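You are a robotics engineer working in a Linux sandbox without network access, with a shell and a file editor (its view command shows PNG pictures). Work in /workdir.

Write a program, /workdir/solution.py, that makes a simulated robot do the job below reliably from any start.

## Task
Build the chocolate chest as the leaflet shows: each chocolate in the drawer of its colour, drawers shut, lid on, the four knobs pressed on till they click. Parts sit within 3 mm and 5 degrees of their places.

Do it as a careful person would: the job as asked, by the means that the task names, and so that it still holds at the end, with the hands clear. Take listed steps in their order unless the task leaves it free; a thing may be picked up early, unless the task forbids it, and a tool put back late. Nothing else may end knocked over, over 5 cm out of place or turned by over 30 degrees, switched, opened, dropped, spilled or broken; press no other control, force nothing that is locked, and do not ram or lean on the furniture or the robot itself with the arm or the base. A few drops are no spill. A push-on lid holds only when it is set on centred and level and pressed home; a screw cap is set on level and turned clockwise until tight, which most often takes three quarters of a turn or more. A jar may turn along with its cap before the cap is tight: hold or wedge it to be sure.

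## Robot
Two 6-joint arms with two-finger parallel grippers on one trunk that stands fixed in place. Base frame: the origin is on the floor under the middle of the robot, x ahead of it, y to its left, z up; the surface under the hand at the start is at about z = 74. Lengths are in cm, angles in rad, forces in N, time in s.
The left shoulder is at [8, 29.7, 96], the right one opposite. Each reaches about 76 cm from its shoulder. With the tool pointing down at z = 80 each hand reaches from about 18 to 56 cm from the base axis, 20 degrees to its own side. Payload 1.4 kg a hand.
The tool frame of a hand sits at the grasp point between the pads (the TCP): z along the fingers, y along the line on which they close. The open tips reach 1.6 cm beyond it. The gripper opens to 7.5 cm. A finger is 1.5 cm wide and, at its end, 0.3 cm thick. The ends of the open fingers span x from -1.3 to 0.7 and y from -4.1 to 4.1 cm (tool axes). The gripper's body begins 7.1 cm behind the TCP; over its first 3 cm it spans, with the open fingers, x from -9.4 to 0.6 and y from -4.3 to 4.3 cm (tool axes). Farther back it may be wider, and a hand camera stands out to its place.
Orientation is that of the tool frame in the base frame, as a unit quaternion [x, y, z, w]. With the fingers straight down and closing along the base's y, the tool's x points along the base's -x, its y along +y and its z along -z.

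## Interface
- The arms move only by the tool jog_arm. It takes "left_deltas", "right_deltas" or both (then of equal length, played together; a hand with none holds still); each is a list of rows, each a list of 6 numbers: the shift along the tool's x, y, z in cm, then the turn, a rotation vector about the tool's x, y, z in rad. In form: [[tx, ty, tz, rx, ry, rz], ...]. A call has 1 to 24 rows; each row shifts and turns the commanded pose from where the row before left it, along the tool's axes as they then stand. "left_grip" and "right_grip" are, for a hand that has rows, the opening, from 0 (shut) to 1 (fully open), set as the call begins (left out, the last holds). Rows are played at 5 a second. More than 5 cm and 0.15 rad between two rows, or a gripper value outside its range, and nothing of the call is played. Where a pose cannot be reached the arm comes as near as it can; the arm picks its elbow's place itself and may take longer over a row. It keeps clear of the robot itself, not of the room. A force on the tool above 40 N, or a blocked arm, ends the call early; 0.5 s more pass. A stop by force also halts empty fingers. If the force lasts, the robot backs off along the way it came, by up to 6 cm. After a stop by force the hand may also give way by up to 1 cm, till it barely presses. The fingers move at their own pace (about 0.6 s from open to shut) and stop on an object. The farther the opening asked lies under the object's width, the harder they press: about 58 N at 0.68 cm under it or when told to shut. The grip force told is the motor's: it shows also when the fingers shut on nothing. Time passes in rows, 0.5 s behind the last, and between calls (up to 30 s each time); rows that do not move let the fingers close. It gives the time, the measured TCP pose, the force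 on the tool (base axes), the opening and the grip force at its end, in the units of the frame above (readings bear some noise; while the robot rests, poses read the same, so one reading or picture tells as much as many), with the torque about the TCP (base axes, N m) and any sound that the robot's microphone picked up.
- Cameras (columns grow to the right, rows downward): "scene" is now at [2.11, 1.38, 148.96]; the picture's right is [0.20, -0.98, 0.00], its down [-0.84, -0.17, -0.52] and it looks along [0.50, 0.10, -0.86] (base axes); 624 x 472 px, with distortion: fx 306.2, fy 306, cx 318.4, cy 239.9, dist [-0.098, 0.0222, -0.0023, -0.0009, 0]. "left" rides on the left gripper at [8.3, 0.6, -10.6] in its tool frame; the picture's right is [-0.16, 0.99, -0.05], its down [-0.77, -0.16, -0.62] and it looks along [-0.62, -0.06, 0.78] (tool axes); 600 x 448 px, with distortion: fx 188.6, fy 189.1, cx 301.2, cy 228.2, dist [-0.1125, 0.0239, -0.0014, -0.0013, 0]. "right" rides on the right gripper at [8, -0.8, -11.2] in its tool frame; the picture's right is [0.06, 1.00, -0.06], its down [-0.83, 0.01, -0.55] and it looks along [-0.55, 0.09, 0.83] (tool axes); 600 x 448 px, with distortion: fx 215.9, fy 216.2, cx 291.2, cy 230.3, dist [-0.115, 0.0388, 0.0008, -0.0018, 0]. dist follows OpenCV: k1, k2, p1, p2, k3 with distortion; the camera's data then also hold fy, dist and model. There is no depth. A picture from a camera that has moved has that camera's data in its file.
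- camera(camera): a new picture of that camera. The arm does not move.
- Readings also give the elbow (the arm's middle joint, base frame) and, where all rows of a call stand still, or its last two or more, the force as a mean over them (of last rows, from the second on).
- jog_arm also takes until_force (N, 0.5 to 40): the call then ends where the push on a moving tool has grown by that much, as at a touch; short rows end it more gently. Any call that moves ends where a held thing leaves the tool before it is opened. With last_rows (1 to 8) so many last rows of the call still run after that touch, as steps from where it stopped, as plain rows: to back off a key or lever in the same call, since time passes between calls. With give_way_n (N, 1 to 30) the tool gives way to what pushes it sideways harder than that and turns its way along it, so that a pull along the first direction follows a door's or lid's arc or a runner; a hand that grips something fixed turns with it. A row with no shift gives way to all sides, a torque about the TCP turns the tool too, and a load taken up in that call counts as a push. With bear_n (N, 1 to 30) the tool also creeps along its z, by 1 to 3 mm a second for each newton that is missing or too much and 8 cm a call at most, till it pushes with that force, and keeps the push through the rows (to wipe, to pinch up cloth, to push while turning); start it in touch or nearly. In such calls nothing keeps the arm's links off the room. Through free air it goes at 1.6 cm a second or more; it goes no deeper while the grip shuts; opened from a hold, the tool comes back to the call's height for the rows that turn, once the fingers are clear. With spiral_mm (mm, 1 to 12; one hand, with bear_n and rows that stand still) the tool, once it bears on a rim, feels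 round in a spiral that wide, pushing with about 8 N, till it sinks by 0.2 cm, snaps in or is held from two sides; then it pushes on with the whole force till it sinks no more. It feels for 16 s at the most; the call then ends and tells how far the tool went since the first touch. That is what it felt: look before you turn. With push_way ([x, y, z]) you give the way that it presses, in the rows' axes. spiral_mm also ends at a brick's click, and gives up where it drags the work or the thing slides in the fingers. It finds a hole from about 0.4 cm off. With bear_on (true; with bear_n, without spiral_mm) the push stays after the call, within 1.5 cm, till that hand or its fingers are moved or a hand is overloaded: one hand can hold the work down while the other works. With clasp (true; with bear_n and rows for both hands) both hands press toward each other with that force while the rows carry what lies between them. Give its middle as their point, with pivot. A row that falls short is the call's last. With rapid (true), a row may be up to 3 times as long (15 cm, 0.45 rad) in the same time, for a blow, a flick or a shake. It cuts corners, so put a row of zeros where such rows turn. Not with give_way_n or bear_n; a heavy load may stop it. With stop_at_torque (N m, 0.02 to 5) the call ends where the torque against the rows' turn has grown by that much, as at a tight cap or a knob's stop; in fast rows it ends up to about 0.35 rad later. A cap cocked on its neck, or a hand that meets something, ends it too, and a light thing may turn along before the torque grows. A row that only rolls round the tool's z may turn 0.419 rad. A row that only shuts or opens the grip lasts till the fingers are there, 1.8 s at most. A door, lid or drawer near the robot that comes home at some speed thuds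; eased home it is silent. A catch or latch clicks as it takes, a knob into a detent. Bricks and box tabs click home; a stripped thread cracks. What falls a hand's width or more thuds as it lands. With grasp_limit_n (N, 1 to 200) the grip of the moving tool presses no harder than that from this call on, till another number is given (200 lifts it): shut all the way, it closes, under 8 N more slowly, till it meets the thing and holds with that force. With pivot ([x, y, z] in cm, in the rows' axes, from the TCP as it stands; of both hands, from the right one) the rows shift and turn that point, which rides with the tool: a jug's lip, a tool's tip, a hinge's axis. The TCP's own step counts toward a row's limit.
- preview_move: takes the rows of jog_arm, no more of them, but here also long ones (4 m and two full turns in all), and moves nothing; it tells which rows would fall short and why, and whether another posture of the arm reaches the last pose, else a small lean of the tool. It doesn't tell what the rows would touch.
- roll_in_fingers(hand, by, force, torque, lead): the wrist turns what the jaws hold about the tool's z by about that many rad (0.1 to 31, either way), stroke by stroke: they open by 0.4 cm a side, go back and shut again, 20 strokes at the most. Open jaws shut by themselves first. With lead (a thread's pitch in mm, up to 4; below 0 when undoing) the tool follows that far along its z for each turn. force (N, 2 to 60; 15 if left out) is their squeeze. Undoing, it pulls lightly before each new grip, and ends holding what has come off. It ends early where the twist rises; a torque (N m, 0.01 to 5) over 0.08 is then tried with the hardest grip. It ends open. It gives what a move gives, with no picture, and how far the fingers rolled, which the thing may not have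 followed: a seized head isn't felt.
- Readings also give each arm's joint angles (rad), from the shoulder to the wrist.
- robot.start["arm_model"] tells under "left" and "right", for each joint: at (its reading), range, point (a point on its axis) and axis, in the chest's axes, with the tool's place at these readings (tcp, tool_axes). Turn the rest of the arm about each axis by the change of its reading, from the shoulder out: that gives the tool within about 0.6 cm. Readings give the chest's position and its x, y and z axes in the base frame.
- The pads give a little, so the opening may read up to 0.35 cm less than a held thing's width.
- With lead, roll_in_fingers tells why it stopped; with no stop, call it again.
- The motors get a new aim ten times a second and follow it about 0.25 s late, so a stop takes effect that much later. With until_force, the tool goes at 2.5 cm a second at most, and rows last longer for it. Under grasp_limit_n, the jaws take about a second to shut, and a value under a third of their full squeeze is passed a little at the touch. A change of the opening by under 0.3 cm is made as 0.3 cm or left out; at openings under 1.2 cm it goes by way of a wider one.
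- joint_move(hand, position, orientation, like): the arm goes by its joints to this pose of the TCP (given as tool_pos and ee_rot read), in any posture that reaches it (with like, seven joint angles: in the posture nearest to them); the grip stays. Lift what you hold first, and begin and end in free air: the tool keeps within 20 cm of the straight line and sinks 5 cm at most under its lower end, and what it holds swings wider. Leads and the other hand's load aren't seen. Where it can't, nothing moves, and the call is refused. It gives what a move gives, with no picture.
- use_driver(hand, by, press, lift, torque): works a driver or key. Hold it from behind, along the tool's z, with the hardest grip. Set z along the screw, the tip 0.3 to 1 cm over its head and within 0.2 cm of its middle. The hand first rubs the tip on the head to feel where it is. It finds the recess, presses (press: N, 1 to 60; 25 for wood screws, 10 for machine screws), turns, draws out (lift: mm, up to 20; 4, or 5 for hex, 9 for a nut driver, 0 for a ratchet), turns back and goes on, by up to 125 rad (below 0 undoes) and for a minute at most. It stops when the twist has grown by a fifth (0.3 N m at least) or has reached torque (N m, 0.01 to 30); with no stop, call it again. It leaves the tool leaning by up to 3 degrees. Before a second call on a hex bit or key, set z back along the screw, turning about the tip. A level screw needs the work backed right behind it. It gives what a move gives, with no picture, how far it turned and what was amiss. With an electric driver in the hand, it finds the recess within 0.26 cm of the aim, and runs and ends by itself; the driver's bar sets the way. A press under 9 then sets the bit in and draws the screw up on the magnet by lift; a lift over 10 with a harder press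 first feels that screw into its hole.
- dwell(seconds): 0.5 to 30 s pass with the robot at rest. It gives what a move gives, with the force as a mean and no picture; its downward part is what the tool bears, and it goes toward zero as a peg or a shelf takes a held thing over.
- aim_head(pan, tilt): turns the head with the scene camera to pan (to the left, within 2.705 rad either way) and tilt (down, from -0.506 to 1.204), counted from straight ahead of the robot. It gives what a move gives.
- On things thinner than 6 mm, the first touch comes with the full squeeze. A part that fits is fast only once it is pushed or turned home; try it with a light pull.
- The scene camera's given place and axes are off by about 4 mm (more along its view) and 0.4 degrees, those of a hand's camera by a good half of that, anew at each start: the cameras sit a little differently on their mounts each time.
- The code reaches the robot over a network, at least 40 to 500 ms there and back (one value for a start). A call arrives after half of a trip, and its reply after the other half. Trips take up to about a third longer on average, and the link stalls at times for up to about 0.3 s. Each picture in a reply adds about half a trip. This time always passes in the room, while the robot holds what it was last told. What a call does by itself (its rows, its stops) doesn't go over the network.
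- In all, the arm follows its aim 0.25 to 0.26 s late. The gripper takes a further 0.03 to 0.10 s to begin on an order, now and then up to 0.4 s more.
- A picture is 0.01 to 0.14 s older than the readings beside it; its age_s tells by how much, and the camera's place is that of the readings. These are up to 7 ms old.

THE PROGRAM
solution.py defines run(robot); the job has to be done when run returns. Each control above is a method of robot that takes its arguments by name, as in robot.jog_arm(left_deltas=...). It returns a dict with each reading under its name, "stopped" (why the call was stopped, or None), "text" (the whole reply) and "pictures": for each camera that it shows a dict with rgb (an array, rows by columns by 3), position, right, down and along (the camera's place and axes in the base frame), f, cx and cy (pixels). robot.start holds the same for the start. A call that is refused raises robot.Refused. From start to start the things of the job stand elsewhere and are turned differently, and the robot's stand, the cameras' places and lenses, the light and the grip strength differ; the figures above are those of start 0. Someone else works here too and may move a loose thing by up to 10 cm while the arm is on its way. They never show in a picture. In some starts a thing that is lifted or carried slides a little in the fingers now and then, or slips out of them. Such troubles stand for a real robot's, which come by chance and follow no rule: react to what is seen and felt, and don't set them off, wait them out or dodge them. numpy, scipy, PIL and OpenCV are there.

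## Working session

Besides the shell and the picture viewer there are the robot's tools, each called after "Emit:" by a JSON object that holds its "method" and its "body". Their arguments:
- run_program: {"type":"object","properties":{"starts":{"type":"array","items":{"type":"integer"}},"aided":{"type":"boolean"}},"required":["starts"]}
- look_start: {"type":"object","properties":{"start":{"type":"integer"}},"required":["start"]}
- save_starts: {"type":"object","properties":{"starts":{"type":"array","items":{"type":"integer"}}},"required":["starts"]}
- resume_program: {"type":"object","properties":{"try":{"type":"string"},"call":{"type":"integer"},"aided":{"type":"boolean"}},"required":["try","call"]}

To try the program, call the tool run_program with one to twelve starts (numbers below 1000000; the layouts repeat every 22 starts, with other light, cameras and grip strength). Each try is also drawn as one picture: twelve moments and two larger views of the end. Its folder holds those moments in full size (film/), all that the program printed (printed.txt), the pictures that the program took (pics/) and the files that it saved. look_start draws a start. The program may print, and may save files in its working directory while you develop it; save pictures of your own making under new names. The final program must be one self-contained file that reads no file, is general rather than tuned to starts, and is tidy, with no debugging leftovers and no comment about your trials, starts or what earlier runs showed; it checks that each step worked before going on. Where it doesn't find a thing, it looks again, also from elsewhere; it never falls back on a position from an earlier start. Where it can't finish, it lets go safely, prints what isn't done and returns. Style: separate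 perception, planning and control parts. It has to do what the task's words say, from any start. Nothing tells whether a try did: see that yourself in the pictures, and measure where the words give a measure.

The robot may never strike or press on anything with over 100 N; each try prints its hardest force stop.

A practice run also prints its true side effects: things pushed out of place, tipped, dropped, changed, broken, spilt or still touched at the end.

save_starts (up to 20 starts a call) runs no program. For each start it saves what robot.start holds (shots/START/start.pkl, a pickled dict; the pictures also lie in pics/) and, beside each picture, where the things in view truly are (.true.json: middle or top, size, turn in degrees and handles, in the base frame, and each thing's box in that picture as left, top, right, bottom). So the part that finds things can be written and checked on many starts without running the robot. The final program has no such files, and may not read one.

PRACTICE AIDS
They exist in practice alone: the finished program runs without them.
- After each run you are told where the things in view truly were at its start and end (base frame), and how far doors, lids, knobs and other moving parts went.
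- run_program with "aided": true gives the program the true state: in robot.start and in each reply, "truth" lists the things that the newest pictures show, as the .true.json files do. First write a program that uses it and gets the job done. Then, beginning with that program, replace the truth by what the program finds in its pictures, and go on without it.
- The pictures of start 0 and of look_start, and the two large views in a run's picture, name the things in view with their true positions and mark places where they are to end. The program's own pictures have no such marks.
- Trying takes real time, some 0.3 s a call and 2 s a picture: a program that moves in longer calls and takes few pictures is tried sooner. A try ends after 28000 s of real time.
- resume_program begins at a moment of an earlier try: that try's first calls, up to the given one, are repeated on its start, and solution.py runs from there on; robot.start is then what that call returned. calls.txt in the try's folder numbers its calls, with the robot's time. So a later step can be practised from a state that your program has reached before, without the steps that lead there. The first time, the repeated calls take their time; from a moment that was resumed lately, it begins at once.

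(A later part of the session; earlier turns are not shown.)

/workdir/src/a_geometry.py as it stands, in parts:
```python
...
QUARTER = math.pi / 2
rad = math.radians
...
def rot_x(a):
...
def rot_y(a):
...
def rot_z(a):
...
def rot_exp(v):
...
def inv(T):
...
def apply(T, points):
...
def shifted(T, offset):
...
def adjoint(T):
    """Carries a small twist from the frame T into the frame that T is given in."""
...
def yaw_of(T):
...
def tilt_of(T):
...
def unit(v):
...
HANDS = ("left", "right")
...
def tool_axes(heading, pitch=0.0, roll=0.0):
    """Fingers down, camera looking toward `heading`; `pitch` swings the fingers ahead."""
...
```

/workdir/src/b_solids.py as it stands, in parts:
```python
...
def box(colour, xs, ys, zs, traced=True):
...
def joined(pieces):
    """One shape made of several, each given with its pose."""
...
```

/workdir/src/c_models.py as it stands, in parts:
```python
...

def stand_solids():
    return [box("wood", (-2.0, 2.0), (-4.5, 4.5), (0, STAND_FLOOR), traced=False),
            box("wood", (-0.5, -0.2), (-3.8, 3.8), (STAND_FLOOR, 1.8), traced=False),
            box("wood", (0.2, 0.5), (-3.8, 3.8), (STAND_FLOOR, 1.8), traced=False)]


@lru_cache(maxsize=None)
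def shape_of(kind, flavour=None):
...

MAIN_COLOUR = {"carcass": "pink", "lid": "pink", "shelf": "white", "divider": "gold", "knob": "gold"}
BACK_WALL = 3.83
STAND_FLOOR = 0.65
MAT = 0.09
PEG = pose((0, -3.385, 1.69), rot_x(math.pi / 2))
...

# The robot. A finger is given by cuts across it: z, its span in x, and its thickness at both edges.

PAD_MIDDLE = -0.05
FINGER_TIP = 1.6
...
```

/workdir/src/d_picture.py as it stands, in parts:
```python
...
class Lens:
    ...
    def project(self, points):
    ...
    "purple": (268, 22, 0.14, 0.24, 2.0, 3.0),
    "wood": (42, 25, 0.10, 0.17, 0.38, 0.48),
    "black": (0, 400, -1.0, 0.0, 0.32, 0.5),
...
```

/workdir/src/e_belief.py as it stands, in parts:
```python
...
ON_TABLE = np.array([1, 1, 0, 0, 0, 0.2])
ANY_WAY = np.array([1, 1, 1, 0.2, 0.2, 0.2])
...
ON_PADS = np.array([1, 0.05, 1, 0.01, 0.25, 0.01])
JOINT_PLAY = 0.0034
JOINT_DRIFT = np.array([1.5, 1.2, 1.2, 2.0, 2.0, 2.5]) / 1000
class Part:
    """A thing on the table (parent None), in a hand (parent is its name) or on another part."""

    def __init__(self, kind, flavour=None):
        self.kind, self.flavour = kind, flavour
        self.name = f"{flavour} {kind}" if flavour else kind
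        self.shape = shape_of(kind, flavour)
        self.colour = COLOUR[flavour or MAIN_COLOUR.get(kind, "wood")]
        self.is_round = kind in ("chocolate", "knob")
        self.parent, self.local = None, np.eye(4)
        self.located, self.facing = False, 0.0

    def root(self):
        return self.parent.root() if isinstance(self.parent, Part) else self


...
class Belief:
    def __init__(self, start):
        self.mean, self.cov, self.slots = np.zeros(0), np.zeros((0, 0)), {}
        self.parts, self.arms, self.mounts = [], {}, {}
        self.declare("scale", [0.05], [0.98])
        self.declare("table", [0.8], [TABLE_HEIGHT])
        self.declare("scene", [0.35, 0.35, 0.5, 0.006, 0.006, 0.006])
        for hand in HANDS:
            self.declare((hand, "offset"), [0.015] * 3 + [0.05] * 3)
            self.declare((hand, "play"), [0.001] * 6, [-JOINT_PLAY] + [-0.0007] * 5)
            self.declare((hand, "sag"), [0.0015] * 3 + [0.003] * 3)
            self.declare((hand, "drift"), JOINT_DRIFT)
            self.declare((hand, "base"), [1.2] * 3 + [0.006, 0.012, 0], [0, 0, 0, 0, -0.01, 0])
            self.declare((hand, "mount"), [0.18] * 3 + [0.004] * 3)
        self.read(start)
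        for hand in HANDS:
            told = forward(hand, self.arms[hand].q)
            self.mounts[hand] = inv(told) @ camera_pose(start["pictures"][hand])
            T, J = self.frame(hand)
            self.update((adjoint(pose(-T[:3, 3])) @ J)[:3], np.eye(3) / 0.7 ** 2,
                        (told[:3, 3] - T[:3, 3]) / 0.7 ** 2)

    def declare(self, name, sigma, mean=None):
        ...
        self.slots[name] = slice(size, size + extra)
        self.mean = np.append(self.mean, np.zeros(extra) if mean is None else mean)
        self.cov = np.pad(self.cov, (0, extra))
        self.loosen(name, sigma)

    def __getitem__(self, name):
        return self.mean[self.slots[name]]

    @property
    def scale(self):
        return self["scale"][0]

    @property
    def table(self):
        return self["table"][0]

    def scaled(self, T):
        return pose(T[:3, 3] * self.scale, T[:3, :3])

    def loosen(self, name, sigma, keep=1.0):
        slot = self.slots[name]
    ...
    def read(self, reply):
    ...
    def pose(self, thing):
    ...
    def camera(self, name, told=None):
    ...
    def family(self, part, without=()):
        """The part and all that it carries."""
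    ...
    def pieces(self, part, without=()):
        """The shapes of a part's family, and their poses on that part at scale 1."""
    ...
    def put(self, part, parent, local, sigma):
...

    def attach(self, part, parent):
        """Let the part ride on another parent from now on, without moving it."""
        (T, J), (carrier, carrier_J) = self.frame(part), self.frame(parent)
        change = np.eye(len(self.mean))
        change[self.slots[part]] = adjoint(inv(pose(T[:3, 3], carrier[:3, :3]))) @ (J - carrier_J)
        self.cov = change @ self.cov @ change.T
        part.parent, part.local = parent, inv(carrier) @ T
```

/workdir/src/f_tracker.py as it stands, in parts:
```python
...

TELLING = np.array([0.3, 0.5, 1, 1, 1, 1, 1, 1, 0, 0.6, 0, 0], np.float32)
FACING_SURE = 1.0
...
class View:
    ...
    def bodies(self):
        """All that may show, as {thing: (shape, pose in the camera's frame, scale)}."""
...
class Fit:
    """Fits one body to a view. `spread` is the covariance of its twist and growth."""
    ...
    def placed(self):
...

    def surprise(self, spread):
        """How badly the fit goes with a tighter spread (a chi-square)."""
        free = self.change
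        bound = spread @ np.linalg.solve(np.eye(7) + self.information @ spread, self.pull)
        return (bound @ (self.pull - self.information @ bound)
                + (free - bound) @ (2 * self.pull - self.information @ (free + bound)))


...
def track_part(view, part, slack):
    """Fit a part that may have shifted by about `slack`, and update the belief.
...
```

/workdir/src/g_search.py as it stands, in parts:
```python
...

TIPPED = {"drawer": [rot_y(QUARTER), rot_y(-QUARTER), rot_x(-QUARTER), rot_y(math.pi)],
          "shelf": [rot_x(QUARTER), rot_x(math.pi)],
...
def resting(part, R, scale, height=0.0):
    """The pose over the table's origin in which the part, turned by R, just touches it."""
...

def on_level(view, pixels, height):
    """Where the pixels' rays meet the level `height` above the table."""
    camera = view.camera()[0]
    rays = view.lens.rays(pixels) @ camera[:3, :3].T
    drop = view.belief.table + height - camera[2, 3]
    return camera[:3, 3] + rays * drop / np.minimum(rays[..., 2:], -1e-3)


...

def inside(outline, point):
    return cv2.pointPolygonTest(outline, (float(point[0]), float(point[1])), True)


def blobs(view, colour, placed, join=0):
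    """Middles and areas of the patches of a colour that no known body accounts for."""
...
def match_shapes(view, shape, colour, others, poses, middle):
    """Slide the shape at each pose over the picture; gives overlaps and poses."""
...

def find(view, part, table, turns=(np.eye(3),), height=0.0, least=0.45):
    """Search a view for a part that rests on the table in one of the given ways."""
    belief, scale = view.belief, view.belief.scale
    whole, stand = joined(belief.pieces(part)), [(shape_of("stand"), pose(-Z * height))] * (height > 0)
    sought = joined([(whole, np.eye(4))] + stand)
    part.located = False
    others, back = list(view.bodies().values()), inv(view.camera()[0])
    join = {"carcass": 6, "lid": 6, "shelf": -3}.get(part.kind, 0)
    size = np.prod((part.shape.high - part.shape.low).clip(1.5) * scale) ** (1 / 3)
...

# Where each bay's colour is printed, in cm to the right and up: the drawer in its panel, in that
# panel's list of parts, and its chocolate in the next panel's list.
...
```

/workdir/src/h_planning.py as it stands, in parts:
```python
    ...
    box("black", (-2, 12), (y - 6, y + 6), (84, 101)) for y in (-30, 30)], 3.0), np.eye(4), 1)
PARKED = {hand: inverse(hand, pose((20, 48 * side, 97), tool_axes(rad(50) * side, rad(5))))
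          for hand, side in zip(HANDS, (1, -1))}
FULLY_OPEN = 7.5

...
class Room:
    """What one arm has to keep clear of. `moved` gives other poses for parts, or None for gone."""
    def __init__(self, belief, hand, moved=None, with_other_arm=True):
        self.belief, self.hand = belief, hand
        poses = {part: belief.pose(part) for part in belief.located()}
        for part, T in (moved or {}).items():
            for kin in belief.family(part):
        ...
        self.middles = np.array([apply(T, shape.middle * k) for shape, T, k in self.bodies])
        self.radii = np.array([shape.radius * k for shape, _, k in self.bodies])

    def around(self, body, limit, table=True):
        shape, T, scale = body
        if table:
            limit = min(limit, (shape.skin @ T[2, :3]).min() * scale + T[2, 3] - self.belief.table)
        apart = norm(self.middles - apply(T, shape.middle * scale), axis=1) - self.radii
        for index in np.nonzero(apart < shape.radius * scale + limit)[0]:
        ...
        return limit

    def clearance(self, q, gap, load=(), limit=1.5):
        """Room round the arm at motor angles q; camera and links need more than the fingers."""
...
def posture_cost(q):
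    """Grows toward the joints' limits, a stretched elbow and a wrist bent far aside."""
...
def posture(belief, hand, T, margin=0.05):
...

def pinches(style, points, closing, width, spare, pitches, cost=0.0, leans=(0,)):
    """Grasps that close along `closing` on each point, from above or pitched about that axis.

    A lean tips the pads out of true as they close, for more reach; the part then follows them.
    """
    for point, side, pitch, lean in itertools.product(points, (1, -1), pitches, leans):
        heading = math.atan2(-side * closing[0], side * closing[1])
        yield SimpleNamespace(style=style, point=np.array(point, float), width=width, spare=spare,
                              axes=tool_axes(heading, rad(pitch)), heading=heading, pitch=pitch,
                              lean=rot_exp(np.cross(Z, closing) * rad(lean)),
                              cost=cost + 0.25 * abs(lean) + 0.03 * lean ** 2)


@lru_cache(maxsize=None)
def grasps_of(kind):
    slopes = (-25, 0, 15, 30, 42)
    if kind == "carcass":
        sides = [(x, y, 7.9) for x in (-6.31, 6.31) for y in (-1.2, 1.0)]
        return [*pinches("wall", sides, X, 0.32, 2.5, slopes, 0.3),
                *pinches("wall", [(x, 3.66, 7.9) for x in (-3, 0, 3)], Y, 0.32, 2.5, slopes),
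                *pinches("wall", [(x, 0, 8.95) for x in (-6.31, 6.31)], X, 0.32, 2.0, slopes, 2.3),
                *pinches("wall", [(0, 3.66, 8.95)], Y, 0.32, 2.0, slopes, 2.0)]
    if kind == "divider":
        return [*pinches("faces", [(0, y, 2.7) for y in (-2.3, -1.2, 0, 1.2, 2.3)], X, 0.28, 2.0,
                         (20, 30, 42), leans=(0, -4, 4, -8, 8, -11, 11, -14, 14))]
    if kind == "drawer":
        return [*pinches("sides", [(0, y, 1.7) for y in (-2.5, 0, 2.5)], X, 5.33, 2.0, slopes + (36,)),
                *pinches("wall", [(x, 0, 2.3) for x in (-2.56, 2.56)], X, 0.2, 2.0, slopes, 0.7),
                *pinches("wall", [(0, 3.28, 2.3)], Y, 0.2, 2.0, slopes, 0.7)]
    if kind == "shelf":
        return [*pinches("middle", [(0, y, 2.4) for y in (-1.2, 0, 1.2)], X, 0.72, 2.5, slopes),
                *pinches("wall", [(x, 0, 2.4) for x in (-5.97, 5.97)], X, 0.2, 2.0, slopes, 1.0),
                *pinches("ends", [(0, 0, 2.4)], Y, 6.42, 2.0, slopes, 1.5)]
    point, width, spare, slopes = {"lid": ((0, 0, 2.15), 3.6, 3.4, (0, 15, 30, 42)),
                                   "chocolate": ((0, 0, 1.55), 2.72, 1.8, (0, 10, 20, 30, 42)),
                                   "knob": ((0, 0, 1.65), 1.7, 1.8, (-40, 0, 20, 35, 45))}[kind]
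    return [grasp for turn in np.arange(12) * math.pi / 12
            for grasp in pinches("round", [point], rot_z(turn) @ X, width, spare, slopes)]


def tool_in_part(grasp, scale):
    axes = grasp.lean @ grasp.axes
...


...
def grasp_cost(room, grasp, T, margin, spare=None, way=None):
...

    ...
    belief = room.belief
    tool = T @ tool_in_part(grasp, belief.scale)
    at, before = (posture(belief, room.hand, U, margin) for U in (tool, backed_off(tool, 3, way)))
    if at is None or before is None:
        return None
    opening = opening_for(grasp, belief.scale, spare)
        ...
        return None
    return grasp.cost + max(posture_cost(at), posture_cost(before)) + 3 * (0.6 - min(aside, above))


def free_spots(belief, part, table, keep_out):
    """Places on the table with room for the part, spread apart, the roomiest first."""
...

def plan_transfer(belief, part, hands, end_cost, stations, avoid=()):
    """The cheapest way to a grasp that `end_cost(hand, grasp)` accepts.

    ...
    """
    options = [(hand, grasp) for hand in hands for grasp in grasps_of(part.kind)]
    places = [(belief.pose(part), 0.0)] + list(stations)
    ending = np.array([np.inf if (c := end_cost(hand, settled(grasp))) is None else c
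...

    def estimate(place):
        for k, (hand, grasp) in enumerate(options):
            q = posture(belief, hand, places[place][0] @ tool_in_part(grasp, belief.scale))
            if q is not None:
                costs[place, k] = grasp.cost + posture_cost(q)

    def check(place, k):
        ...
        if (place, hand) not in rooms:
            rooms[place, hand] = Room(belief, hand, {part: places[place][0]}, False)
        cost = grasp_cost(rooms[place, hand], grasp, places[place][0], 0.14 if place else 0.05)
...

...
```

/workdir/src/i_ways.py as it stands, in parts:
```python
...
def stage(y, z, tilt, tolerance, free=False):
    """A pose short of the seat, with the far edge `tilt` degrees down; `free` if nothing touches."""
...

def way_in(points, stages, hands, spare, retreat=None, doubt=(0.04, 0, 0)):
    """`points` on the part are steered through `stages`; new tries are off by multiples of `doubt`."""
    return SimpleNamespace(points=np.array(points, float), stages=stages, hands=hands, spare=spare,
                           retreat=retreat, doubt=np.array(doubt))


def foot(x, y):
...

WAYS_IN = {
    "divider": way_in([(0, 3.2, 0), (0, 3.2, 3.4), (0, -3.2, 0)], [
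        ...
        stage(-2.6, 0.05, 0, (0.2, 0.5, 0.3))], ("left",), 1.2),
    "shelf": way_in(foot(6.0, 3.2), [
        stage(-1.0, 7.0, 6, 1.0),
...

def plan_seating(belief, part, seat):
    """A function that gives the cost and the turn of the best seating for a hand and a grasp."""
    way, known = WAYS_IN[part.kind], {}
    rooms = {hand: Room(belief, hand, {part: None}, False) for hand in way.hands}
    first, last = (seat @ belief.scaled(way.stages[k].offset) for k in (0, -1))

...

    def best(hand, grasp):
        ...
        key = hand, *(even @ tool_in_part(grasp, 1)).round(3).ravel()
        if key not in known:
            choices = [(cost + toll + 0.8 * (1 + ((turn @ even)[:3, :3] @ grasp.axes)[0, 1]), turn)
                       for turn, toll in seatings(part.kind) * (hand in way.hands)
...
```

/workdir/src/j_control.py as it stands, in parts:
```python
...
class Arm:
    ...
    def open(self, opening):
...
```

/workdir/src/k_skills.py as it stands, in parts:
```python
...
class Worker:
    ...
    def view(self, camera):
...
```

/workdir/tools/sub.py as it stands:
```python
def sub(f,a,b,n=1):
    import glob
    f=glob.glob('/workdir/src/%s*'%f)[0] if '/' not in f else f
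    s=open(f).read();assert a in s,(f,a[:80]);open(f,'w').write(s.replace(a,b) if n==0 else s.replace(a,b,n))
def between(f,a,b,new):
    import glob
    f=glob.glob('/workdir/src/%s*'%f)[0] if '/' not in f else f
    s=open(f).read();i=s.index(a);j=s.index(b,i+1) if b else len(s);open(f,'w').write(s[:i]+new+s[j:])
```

```bash
cd /workdir; cp -r src /tmp/src_038; cat > /tmp/e.py <<'E'
exec(open('/workdir/tools/sub.py').read())
between('c_','def stand_solids','@lru_cache','''def stand_solids():
    return [box("wood", (-2.0, 2.0), (-4.5, 4.5), (MAT, STAND_FLOOR)),
            box("wood", (-0.5, -0.2), (-3.8, 3.8), (STAND_FLOOR, 1.8), traced=False),
            box("wood", (0.2, 0.5), (-3.8, 3.8), (STAND_FLOOR, 1.8), traced=False)]


''')
sub('c_','''MAIN_COLOUR = {"carcass": "pink", "lid": "pink", "shelf": "white", "divider": "gold", "knob": "gold"}''','''MAIN_COLOUR = {"carcass": "pink", "lid": "pink", "shelf": "white"}''')
sub('c_','''
# The robot.''','''
# The ways in which a part can lie on the table other than upright.
UPRIGHT = np.eye(3)
TIPPED = {"carcass": [rot_x(rad(-95.5)), rot_x(rad(98.5)), rot_y(rad(97)), rot_y(rad(-97))],
          "drawer": [rot_x(-QUARTER), rot_y(QUARTER), rot_y(-QUARTER), rot_y(math.pi)],
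          "shelf": [rot_x(QUARTER), rot_y(QUARTER), rot_x(math.pi)],
          "divider": [rot_y(QUARTER)],
          "chocolate": [rot_x(QUARTER), rot_x(math.pi)],
          "knob": [rot_x(rad(82)), rot_x(math.pi)],
          "lid": [], "stand": []}

# The robot.''')
sub('d_','"wood": (42, 25, 0.10, 0.17, 0.38, 0.48)','"wood": (37, 30, 0.08, 0.14, 0.38, 0.48)')
sub('e_','MAIN_COLOUR.get(kind, "wood")','MAIN_COLOUR.get(kind, "gold")')
sub('e_','''        self.located, self.facing = False, 0.0
''','''        self.located, self.facing = False, 0.0
        self.tumbled, self.fast, self.haunt = False, False, None
''')
sub('e_','''    """A thing on the table (parent None), in a hand (parent is its name) or on another part."""''','''    """A thing on the table (parent None), in a hand (parent is its name) or on another part.

    `tumbled`: it may lie on any face. `fast`: it has clicked on. `haunt`: a seat (parent, pose)
    in which to look for it first if it is lost.
    """''')
sub('e_','''        self.declare("scene", [0.35, 0.35, 0.5, 0.006, 0.006, 0.006])''','''        self.declare("scene", HEAD_DOUBT)''')
sub('e_','''JOINT_PLAY = 0.0034''','''HEAD_DOUBT = np.array([0.35, 0.35, 0.5, 0.006, 0.006, 0.006])
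JOINT_PLAY = 0.0034''')
sub('e_','''        self.parts, self.arms, self.mounts = [], {}, {}''','''        self.parts, self.walls, self.arms, self.mounts = [], [], {}, {}''')
sub('e_','''    def attach(self''','''    def lose(self, part):
        """From now on the part's pose only tells where it was last."""
        self.attach(part, None)
        part.located, part.tumbled, part.fast = False, True, False

    def attach(self''')
sub('f_','[0.3, 0.5, 1, 1, 1, 1, 1, 1, 0, 0.6, 0, 0]','[0.3, 0.5, 1, 1, 1, 1, 1, 1, 0.4, 0.6, 0, 0]')
sub('f_','''    def surprise(self''','''    @property
    def merit(self):
        return (self.support + self.fill) * self.good

    def surprise(self''')
between('g_','TIPPED = ','def on_level','''def resting(shape, R, scale):
    """The pose over the table's origin in which the shape, turned by R, just touches it."""
    middle = R @ shape.middle * scale
    lowest = (shape.skin @ R[2]).min() * scale if R[2, 2] < 0.9999 else 0
    return pose((-middle[0], -middle[1], -lowest), R)


def come_to_rest(belief, part, T):
    """The pose on the table into which a part settles when it is let go at T."""
    face = max([UPRIGHT, *TIPPED[part.kind], *(R @ rot_z(math.pi) for R in TIPPED[part.kind])],
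               key=lambda R: R[2] @ T[2, :3])[2]
    up = T[:3, :3] @ face
    R = rot_exp(unit(np.cross(up, Z)) * math.acos(min(up[2], 1.0))) @ T[:3, :3]
    middle = apply(T, part.shape.middle * belief.scale)
    return shifted(resting(part.shape, R, belief.scale), (*middle[:2], belief.table))


''')
sub('g_','''def inside(outline''','''def side_wall(outline):
    """The plane, facing the robot, of the wall along the table's left edge."""
    sideways = min((rot_z(yaw)[:, 1] for yaw in np.linspace(-0.6, 0.6, 121)),
                   key=lambda way: np.ptp(outline @ way[:2]))
    return np.append(-sideways, (outline @ sideways[:2]).max() - 1.0)


def inside(outline''')
between('g_','def find(view','# Where each bay','''def sightings(view, part, shape, others, table):
    """Pixels where a patch of the part's colour and of a likely size lies over the table."""
    corners = shape.boxes[shape.colours == part.colour].reshape(-1, 3)
    size = np.prod(np.ptp(corners, axis=0).clip(1.5) * view.belief.scale) ** (1 / 3)
    join = {"carcass": 6, "lid": 6, "shelf": -3}.get(part.kind, 0)
    for pixel, area in zip(*blobs(view, part.colour, others, join)):
        spot = on_level(view, pixel, shape.middle[2])
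        share = area / (size * view.lens.f / apply(inv(view.camera()[0]), spot)[2]) ** 2
        if area >= 6 and 0.1 < share < 6 and inside(table, spot) > -1:
            yield pixel


def headings(part, R):
    """The turn R at all yaws in which the part looks different."""
    level = abs(R[2, 2]) > 0.99
    count = 24 if not level or part.kind == "carcass" else 1 if part.is_round else 12
    return [rot_z(k * math.pi / 12) @ R for k in range(count)]


def find(view, part, table, turns=None, beat=0.0):
    """Search a view for a part that lies in one of the given ways, or (None) leans anyhow.

    The belief takes the best fit, if its merit is over `beat`.
    """
    belief, scale, shape = view.belief, view.belief.scale, joined(view.belief.pieces(part))
    others = [body for thing, body in view.bodies().items() if thing not in belief.family(part)]
    groups = ([headings(part, R) for R in turns] if turns
              else Rotation.random(1200, random_state=0).as_matrix().reshape(4, -1, 3, 3))
    back, matches = inv(view.camera()[0]), []
    for pixel, group in itertools.product(sightings(view, part, shape, others, table), groups):
        rise = np.mean([apply(resting(shape, R, scale), shape.middle * scale)[2] for R in group[:20]])
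        middle = on_level(view, pixel, rise)
        poses = [pose(middle - R @ shape.middle * scale, R) for R in group]
        found = match_shapes(view, shape, part.colour, others, poses, middle)
        matches += sorted(found, key=lambda match: -match[0])[:6 if turns else 15]
    doubt = [0.6, 0.6, 0.3, 0.01, 0.01, 0.12] if turns else [0.9, 0.9, 0.9, 0.18, 0.18, 0.18]
    best, most = None, 0
    for overlap, T in sorted(matches, key=lambda match: -match[0])[:8 * len(turns) if turns else 60]:
        if overlap < 0.45:
            break
        loose = np.vstack([adjoint(back @ pose(apply(T, shape.middle))) * doubt, np.zeros(6)])
        spread = loose @ loose.T + np.diag([0] * 6 + [belief.cov[0, 0]])
        fit = Fit(view, (shape, back @ T, scale), others, spread)
        if fit.merit > beat and overlap + fit.merit > most:
            best, most = inv(back) @ fit.placed()[1], overlap + fit.merit
            if turns:
                pixel = view.lens.project(apply(back, best[:3, 3]))
                best = pose(on_level(view, pixel, T[2, 3] - belief.table),
                            rot_z(yaw_of(best @ inv(T))) @ T[:3, :3])
    if best is None:
        return False
    belief.put(part, None, shifted(best, -Z * belief.table), ON_TABLE * 0.8 if turns else ANY_WAY * 0.6)
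    part.facing = 0.0
    track_part(view, part, 0.0)
    return True


def make_out(view, part, table):
    """In a close view: try all ways in which the part may lie, unless it fits well as it is."""
    def merit():
        return view.fits[part].merit if part.located and part in view.fits else 0.0

    if merit() < (1.95 if part.tumbled else 1.5):
        find(view, part, table, [UPRIGHT, *TIPPED[part.kind]], merit() + 0.06)
    if merit() < 1.65 and part.tumbled and part.kind != "stand":
        find(view, part, table, None, max(merit() + 0.12, 1.55))
    return merit() > 0


''')
# planning
between('h_','PARKED = ','FULLY_OPEN','''PARKED = {hand: np.array([0.65 * side, -0.75, 0.15, -0.2, 0, 0]) for hand, side in zip(HANDS, (1, -1))}
''')
sub('h_','''        self.radii = np.array([shape.radius * k for shape, _, k in self.bodies])
''','''        self.radii = np.array([shape.radius * k for shape, _, k in self.bodies])
        self.bounds = np.array([[0, 0, 1, -belief.table], *belief.walls])
''')
sub('h_','''            limit = min(limit, (shape.skin @ T[2, :3]).min() * scale + T[2, 3] - self.belief.table)
''','''            planes = self.bounds @ T
            limit = min(limit, (shape.skin @ planes[:, :3].T * scale + planes[:, 3]).min())
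''')
between('h_','def pinches','def tool_in_part','''def pinches(style, points, closing, width, spare, pitches, cost=0.0, leans=(0,)):
    """Grasps that close along `closing` on each point, from above or pitched about that axis.

    A lean tips the pads out of true as they close, for more reach; the part then follows them.
    """
    for point, side, pitch, lean in itertools.product(points, (1, -1), pitches, leans):
        heading = math.atan2(-side * closing[0], side * closing[1])
        yield SimpleNamespace(style=style, point=np.array(point, float), width=width, spare=spare,
                              axes=tool_axes(heading, rad(pitch), side * closing[2] * QUARTER),
                              heading=heading, pitch=pitch,
                              lean=rot_exp(np.cross(Z, closing) * rad(lean)),
                              cost=cost + 0.25 * abs(lean) + 0.03 * lean ** 2)


@lru_cache(maxsize=None)
def upright_grasps(kind):
    slopes = (-25, 0, 15, 30, 42)
    if kind == "carcass":
        sides = [(x, y, 7.9) for x in (-6.31, 6.31) for y in (-1.2, 1.0)]
        return [*pinches("wall", sides, X, 0.32, 2.5, slopes, 0.3),
                *pinches("wall", [(x, 3.66, 7.9) for x in (-3, 0, 3)], Y, 0.32, 2.5, slopes),
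                *pinches("wall", [(x, 0, 8.95) for x in (-6.31, 6.31)], X, 0.32, 2.0, slopes, 2.3),
                *pinches("wall", [(x, 3.66, 8.95) for x in (-2, 2)], Y, 0.32, 2.0, slopes, 2.0)]
    if kind == "divider":
        return [*pinches("faces", [(0, y, 2.7) for y in (-2.3, -1.2, 0, 1.2, 2.3)], X, 0.28, 2.0,
                         (20, 30, 42), leans=(0, -4, 4, -8, 8, -11, 11, -14, 14))]
    if kind == "drawer":
        return [*pinches("sides", [(0, y, 1.7) for y in (-2.8, 0, 2.5)], X, 5.33, 2.0, slopes + (36,)),
                *pinches("wall", [(x, 0, 2.3) for x in (-2.56, 2.56)], X, 0.2, 2.0, slopes, 0.7),
                *pinches("wall", [(0, 3.28, 2.3)], Y, 0.2, 2.0, slopes, 0.7)]
    if kind == "shelf":
        return [*pinches("middle", [(0, y, 2.4) for y in (-1.2, 0, 1.2)], X, 0.72, 2.5, slopes),
                *pinches("wall", [(x, 0, 2.4) for x in (-5.97, 5.97)], X, 0.2, 2.0, slopes, 1.0),
                *pinches("ends", [(0, 0, 2.4)], Y, 6.42, 2.0, slopes, 1.5)]
    point, width, spare, slopes = {"lid": ((0, 0, 2.15), 3.6, 3.4, (0, 15, 30, 42)),
                                   "chocolate": ((0, 0, 1.55), 2.72, 1.8, (0, 10, 20, 30, 42)),
                                   "knob": ((0, 0, 1.65), 1.7, 1.8, (-40, 0, 20, 35, 45))}[kind]
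    return [grasp for turn in np.arange(12) * math.pi / 12
            for grasp in pinches("round", [point], rot_z(turn) @ X, width, spare, slopes)]


@lru_cache(maxsize=None)
def turning_grasps(kind):
    """Grasps from all round, for parts that have fallen over."""
    around = [quarter + pitch for quarter in range(-180, 180, 90) for pitch in (0, 20, 37, 53, 70)]
    if kind == "carcass":
        sides = [(x, y, 8.0) for x in (-6.31, 6.31) for y in (-2.2, 0.5)]
        return [*pinches("wall", sides, X, 0.32, 2.5, around, 0.5),
                *pinches("wall", [(x, 3.66, 8.2) for x in (-2, 2)], Y, 0.32, 2.5, around, 0.5)]
    if kind == "drawer":
        return [*pinches("sides", [(0, y, 1.65) for y in (-2.0, 2.0)], X, 5.33, 2.0, around, 0.5),
                *pinches("sides", [(x, 2.0, 1.65) for x in (-2.45, 2.45)], Z, 3.29, 2.5, around, 1.0)]
    if kind == "shelf":
        return [*pinches("middle", [(0, y, 2.2) for y in (-2.0, 2.0)], X, 0.72, 2.5, around, 0.5),
                *pinches("ends", [(x, 0, 1.0) for x in (-5.9, 0, 5.9)], Y, 6.42, 2.0, around, 1.5)]
    if kind == "divider":
        return [grasp for side in (1, -1)
                for grasp in pinches("edges", [(side * 0.75, 0, 1.72)], Y, 6.44, 2.0, around, 1.0)
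                if grasp.axes[0, 2] * side < -0.99]
    if kind == "lid":
        return []
    point, width = {"chocolate": ((0, 0, 1.1), 2.72), "knob": ((0, 0, 0.95), 1.7)}[kind]
    return [grasp for turn in np.arange(4) * math.pi / 4
            for grasp in pinches("round", [point], rot_z(turn) @ X, width, 2.2, around, 0.5)]


def lies_upright(belief, part):
    return tilt_of(belief.pose(part)) < 0.15


''')
sub('h_','''    tool = T @ tool_in_part(grasp, belief.scale)
    at, before =''','''    tool = T @ tool_in_part(grasp, belief.scale)
    if tool[2, 2] > -0.45:
        return None
    at, before =''')
sub('h_','''    options = [(hand, grasp) for hand in hands for grasp in grasps_of(part.kind)]
''','''    grasps = upright_grasps(part.kind) + turning_grasps(part.kind) * (not lies_upright(belief, part))
    options = list(itertools.product(hands, grasps))
    tools = np.array([tool_in_part(grasp, belief.scale) for _, grasp in options])
''')
sub('h_','''        for k, (hand, grasp) in enumerate(options):
            q = posture(belief, hand, places[place][0] @ tool_in_part(grasp, belief.scale))
            if q is not None:
''','''        for k, ((hand, grasp), tool) in enumerate(zip(options, places[place][0] @ tools)):
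            if tool[2, 2] < -0.45 and (q := posture(belief, hand, tool)) is not None:
''')
sub('h_','Room(belief, hand, {part: places[place][0]}, False)','Room(belief, hand, {part: places[place][0]}, part.parent in HANDS)')
sub('h_','''    return grasp.cost + max(posture_cost(at), posture_cost(before)) + 3 * (0.6 - min(aside, above))''','''    return (grasp.cost + max(posture_cost(at), posture_cost(before)) + 3 * (0.6 - min(aside, above))
            + 8 * max(0, abs(tool[2, 1]) - 0.25))''')
sub('h_','''def plan_transfer''','''def stations_for(belief, part, table, keep_out):
    """Poses (and their costs) in which the part can be let go on the table."""
    spots, turns = free_spots(belief, part, table, keep_out), [UPRIGHT]
    if not lies_upright(belief, part):
        spots = spots[:3]
        turns = [UPRIGHT, rot_x(rad(14)), rot_x(rad(-14))] * (part.kind != "divider") + TIPPED[part.kind]
    return [(pose((*spot, belief.table), rot_z(yaw)) @ resting(part.shape, R, belief.scale),
             cost + 0.5 * (R is not UPRIGHT))
            for R in turns for spot, cost in spots for yaw in np.arange(12) * math.pi / 6]


def plan_transfer''')
# ways
sub('i_','''def way_in(points, stages, hands, spare, retreat=None, doubt=(0.04, 0, 0)):
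    """`points` on the part are steered through `stages`; new tries are off by multiples of `doubt`."""
    return SimpleNamespace(points=np.array(points, float), stages=stages, hands=hands, spare=spare,
                           retreat=retreat, doubt=np.array(doubt))
''','''def way_in(points, stages, hands, spare, retreat=None, doubt=(0.04, 0, 0), push=None):
    """`points` on the part are steered through `stages`; new tries are off by multiples of `doubt`."""
    return SimpleNamespace(points=np.array(points, float), stages=stages, hands=hands, spare=spare,
                           retreat=retreat, doubt=np.array(doubt), push=push)


def last_push(point, opening, lookout):
    """The fingertips push the part home at `point`; then the hand looks at it from `lookout`."""
    return SimpleNamespace(point=np.array(point), opening=opening, lookout=lookout)
''')
between('i_','WAYS_IN = {','    "shelf": way_in','''def drawer_way(sticking_out):
    return way_in(foot(2.6, 3.3), [
        stage(-8.3, 1.0, 0, 1.0),
        stage(-7.3, 0.5, 0, [(0.045, 0.2, 0.15)] * 2 + [(0.08, 0.2, 0.2)] * 2, free=True),
        stage(-5.8, 0.45, 0, (0.15, 0.4, 0.3)),
        stage(-4.5, 0.3, 0, (0.2, 0.45, 0.3)),
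        stage(-sticking_out, 0.05, 0, (0.2, 0.4, 0.3))], ("left",), 1.2,
        push=last_push(PEG[:3, 3], 2.8, pose((0, -3.5, 9.5), tool_axes(QUARTER, rad(15)))))


WAYS_IN = {
    "divider": way_in([(0, 3.2, 0), (0, 3.2, 3.4), (0, -3.2, 0)], [
        stage(-6.0, 5.5, 5, 1.0),
        stage(-0.3, 4.1, 5, [(0.03, 0.13, 0.15), (0.07, 0.2, 0.3), (0.1, 0.3, 0.3)], free=True),
        stage(-0.3, 2.9, 5, (0.15, 0.3, 0.4)),
        stage(-0.25, 0.6, 5, (0.12, 0.25, 0.25)),
        stage(0.1, 0.55, 2, (0.15, 0.45, 0.35)),
        stage(0.1, 0.1, 0, (0.15, 0.45, 0.6))], ("left",), 1.2,
        push=last_push((0, -3.22, 1.6), 0.0, pose((-6, -4.5, 9), tool_axes(rad(62), rad(22))))),
    "lower drawer": drawer_way(2.6),
    "upper drawer": drawer_way(1.95),
''')
sub('i_','''def plan_seating(belief, part, seat):''','''def plan_seating(belief, part, seat, way):''')
sub('i_','''    way, known = WAYS_IN[part.kind], {}
''','''    known = {}
''')
sub('i_','''        if key not in known:
''','''        if key not in known:
''')
open('/workdir/src/i_ways.py','a').write('''

def plan_backing(belief, carcass, drawer):
    """The right hand's pose on the chest, and its opening, with both fingertips behind a peg."""
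    x, _, z = apply(drawer.local, PEG[:3, 3] * belief.scale)
    room, choices = Room(belief, "right"), []
    for (slant, opening), lean in itertools.product(((15, 4.5), (25, 3.6), (35, 2.8), (45, 2.2)),
                                                    (-25, -15)):
        tips = pose((x, BACK_WALL * belief.scale, z), rot_y(rad(slant)) @ tool_axes(QUARTER, rad(lean)))
        tool = tips @ pose((-0.6, 0, -FINGER_TIP))
        q = posture(belief, "right", belief.pose(carcass) @ shifted(tool, 1.2 * Y))
        if q is not None:
            crowding = 0.5 - room.clearance(q, opening, limit=0.5)
            choices.append((posture_cost(q) + 0.04 * (slant + lean) + 6 * crowding, tool, opening))
    return min(choices, key=lambda choice: choice[0], default=(0, None, None))[1:]
''')
E
python3 /tmp/e.py; grep -h INSERTED runs/038*/log.txt | grep -v drawer | sed -E 's/.*INSERTED ([a-z]+ )?([a-z]+) /\2 /' | tr -d '[]' | awk '{n[$1]++; for(i=2;i<=7;i++){a=$i<0?-$i:$i; if(a>m[$1,i])m[$1,i]=a}} END{for(k in n){printf "%s %d",k,n[k]; for(i=2;i<=7;i++)printf " %s",m[k,i]; print ""}}'; grep -h -B1 INSERTED runs/038*/log.txt | grep look | sed -E 's/.*\] [0-9]+ \| //; s/ \[.*//; s/^(red|green|blue|purple) //' | sort | awk '{printf "%s %s %s %s %s; ",substr($1,1,3),$2,$3,$4,$5}'
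```

```text
divider 7 0.3 0.2 0.7 0.8 0.8 180.
shelf 4 0.6 2.1 1. 1.9 1.4 180
chocolate 20      165.
lid 3 0.2 0.2 0.5 0.4 0.6 180.
knob 9 0.4 0.7 0.8 0.5 0.6 165.1
cho 0 0.00 0.00 0.00; cho 0 0.00 0.00 0.00; cho 0 0.00 0.00 0.00; cho 0 0.00 0.00 0.00; cho 0 0.00 0.00 0.00; cho 0 0.00 0.00 0.00; cho 0 0.00 0.00 0.00; cho 0 0.00 0.00 0.00; cho 0 0.00 0.00 0.00; cho 0 0.00 0.00 0.00; cho 0 0.00 0.00 0.00; cho 0 0.00 0.00 0.00; cho 0 0.00 0.00 0.00; cho 0 0.00 0.00 0.00; cho 0 0.00 0.00 0.00; cho 0 0.00 0.00 0.00; cho 0 0.00 0.00 0.00; cho 0 0.00 0.00 0.00; cho 0 0.00 0.00 0.00; cho 0 0.00 0.00 0.00; div 1 0.88 0.91 0.96; div 1 0.89 0.78 0.90; div 1 0.91 0.82 0.86; div 1 0.92 0.89 0.85; div 1 0.94 0.89 0.91; div 1 0.98 0.86 0.89; div 1 0.98 0.91 0.96; dra 0 0.26 0.61 1.00; dra 1 0.80 0.95 1.00; dra 1 0.81 0.98 1.00; dra 1 0.86 0.98 1.00; dra 1 0.87 0.93 1.00; dra 1 0.87 0.97 1.00; dra 1 0.89 0.92 1.00; dra 1 0.89 0.99 1.00; dra 1 0.92 0.95 1.00; dra 1 0.92 0.96 1.00; dra 1 0.92 0.97 1.00; dra 1 0.92 0.97 1.00; dra 1 0.93 0.93 1.00; dra 1 0.93 0.96 1.00; dra 1 0.93 0.97 1.00; dra 1 0.95 0.96 1.00; dra 1 0.96 0.92 1.00; dra 1 0.96 0.97 1.00; dra 1 0.96 0.99 1.00; dra 1 0.97 0.94 1.00; dra 1 0.99 0.94 1.00; dra 1 0.99 0.98 1.00; kno 1 0.95 1.00 1.00; kno 1 0.97 1.00 1.00; kno 1 0.98 0.94 0.99; kno 1 0.98 1.00 1.00; kno 1 1.00 1.00 1.00; kno 1 1.00 1.00 1.00; kno 1 1.00 1.00 1.00; kno 1 1.00 1.00 1.00; kno 1 1.00 1.00 1.00; lid 1 0.89 0.89 0.99; lid 1 0.98 0.91 1.00; lid 1 0.98 0.93 0.99; she 1 0.70 0.99 0.98; she 1 0.72 0.82 0.97; she 1 0.84 0.96 1.00; she 1 0.89 0.99 0.99; 
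```

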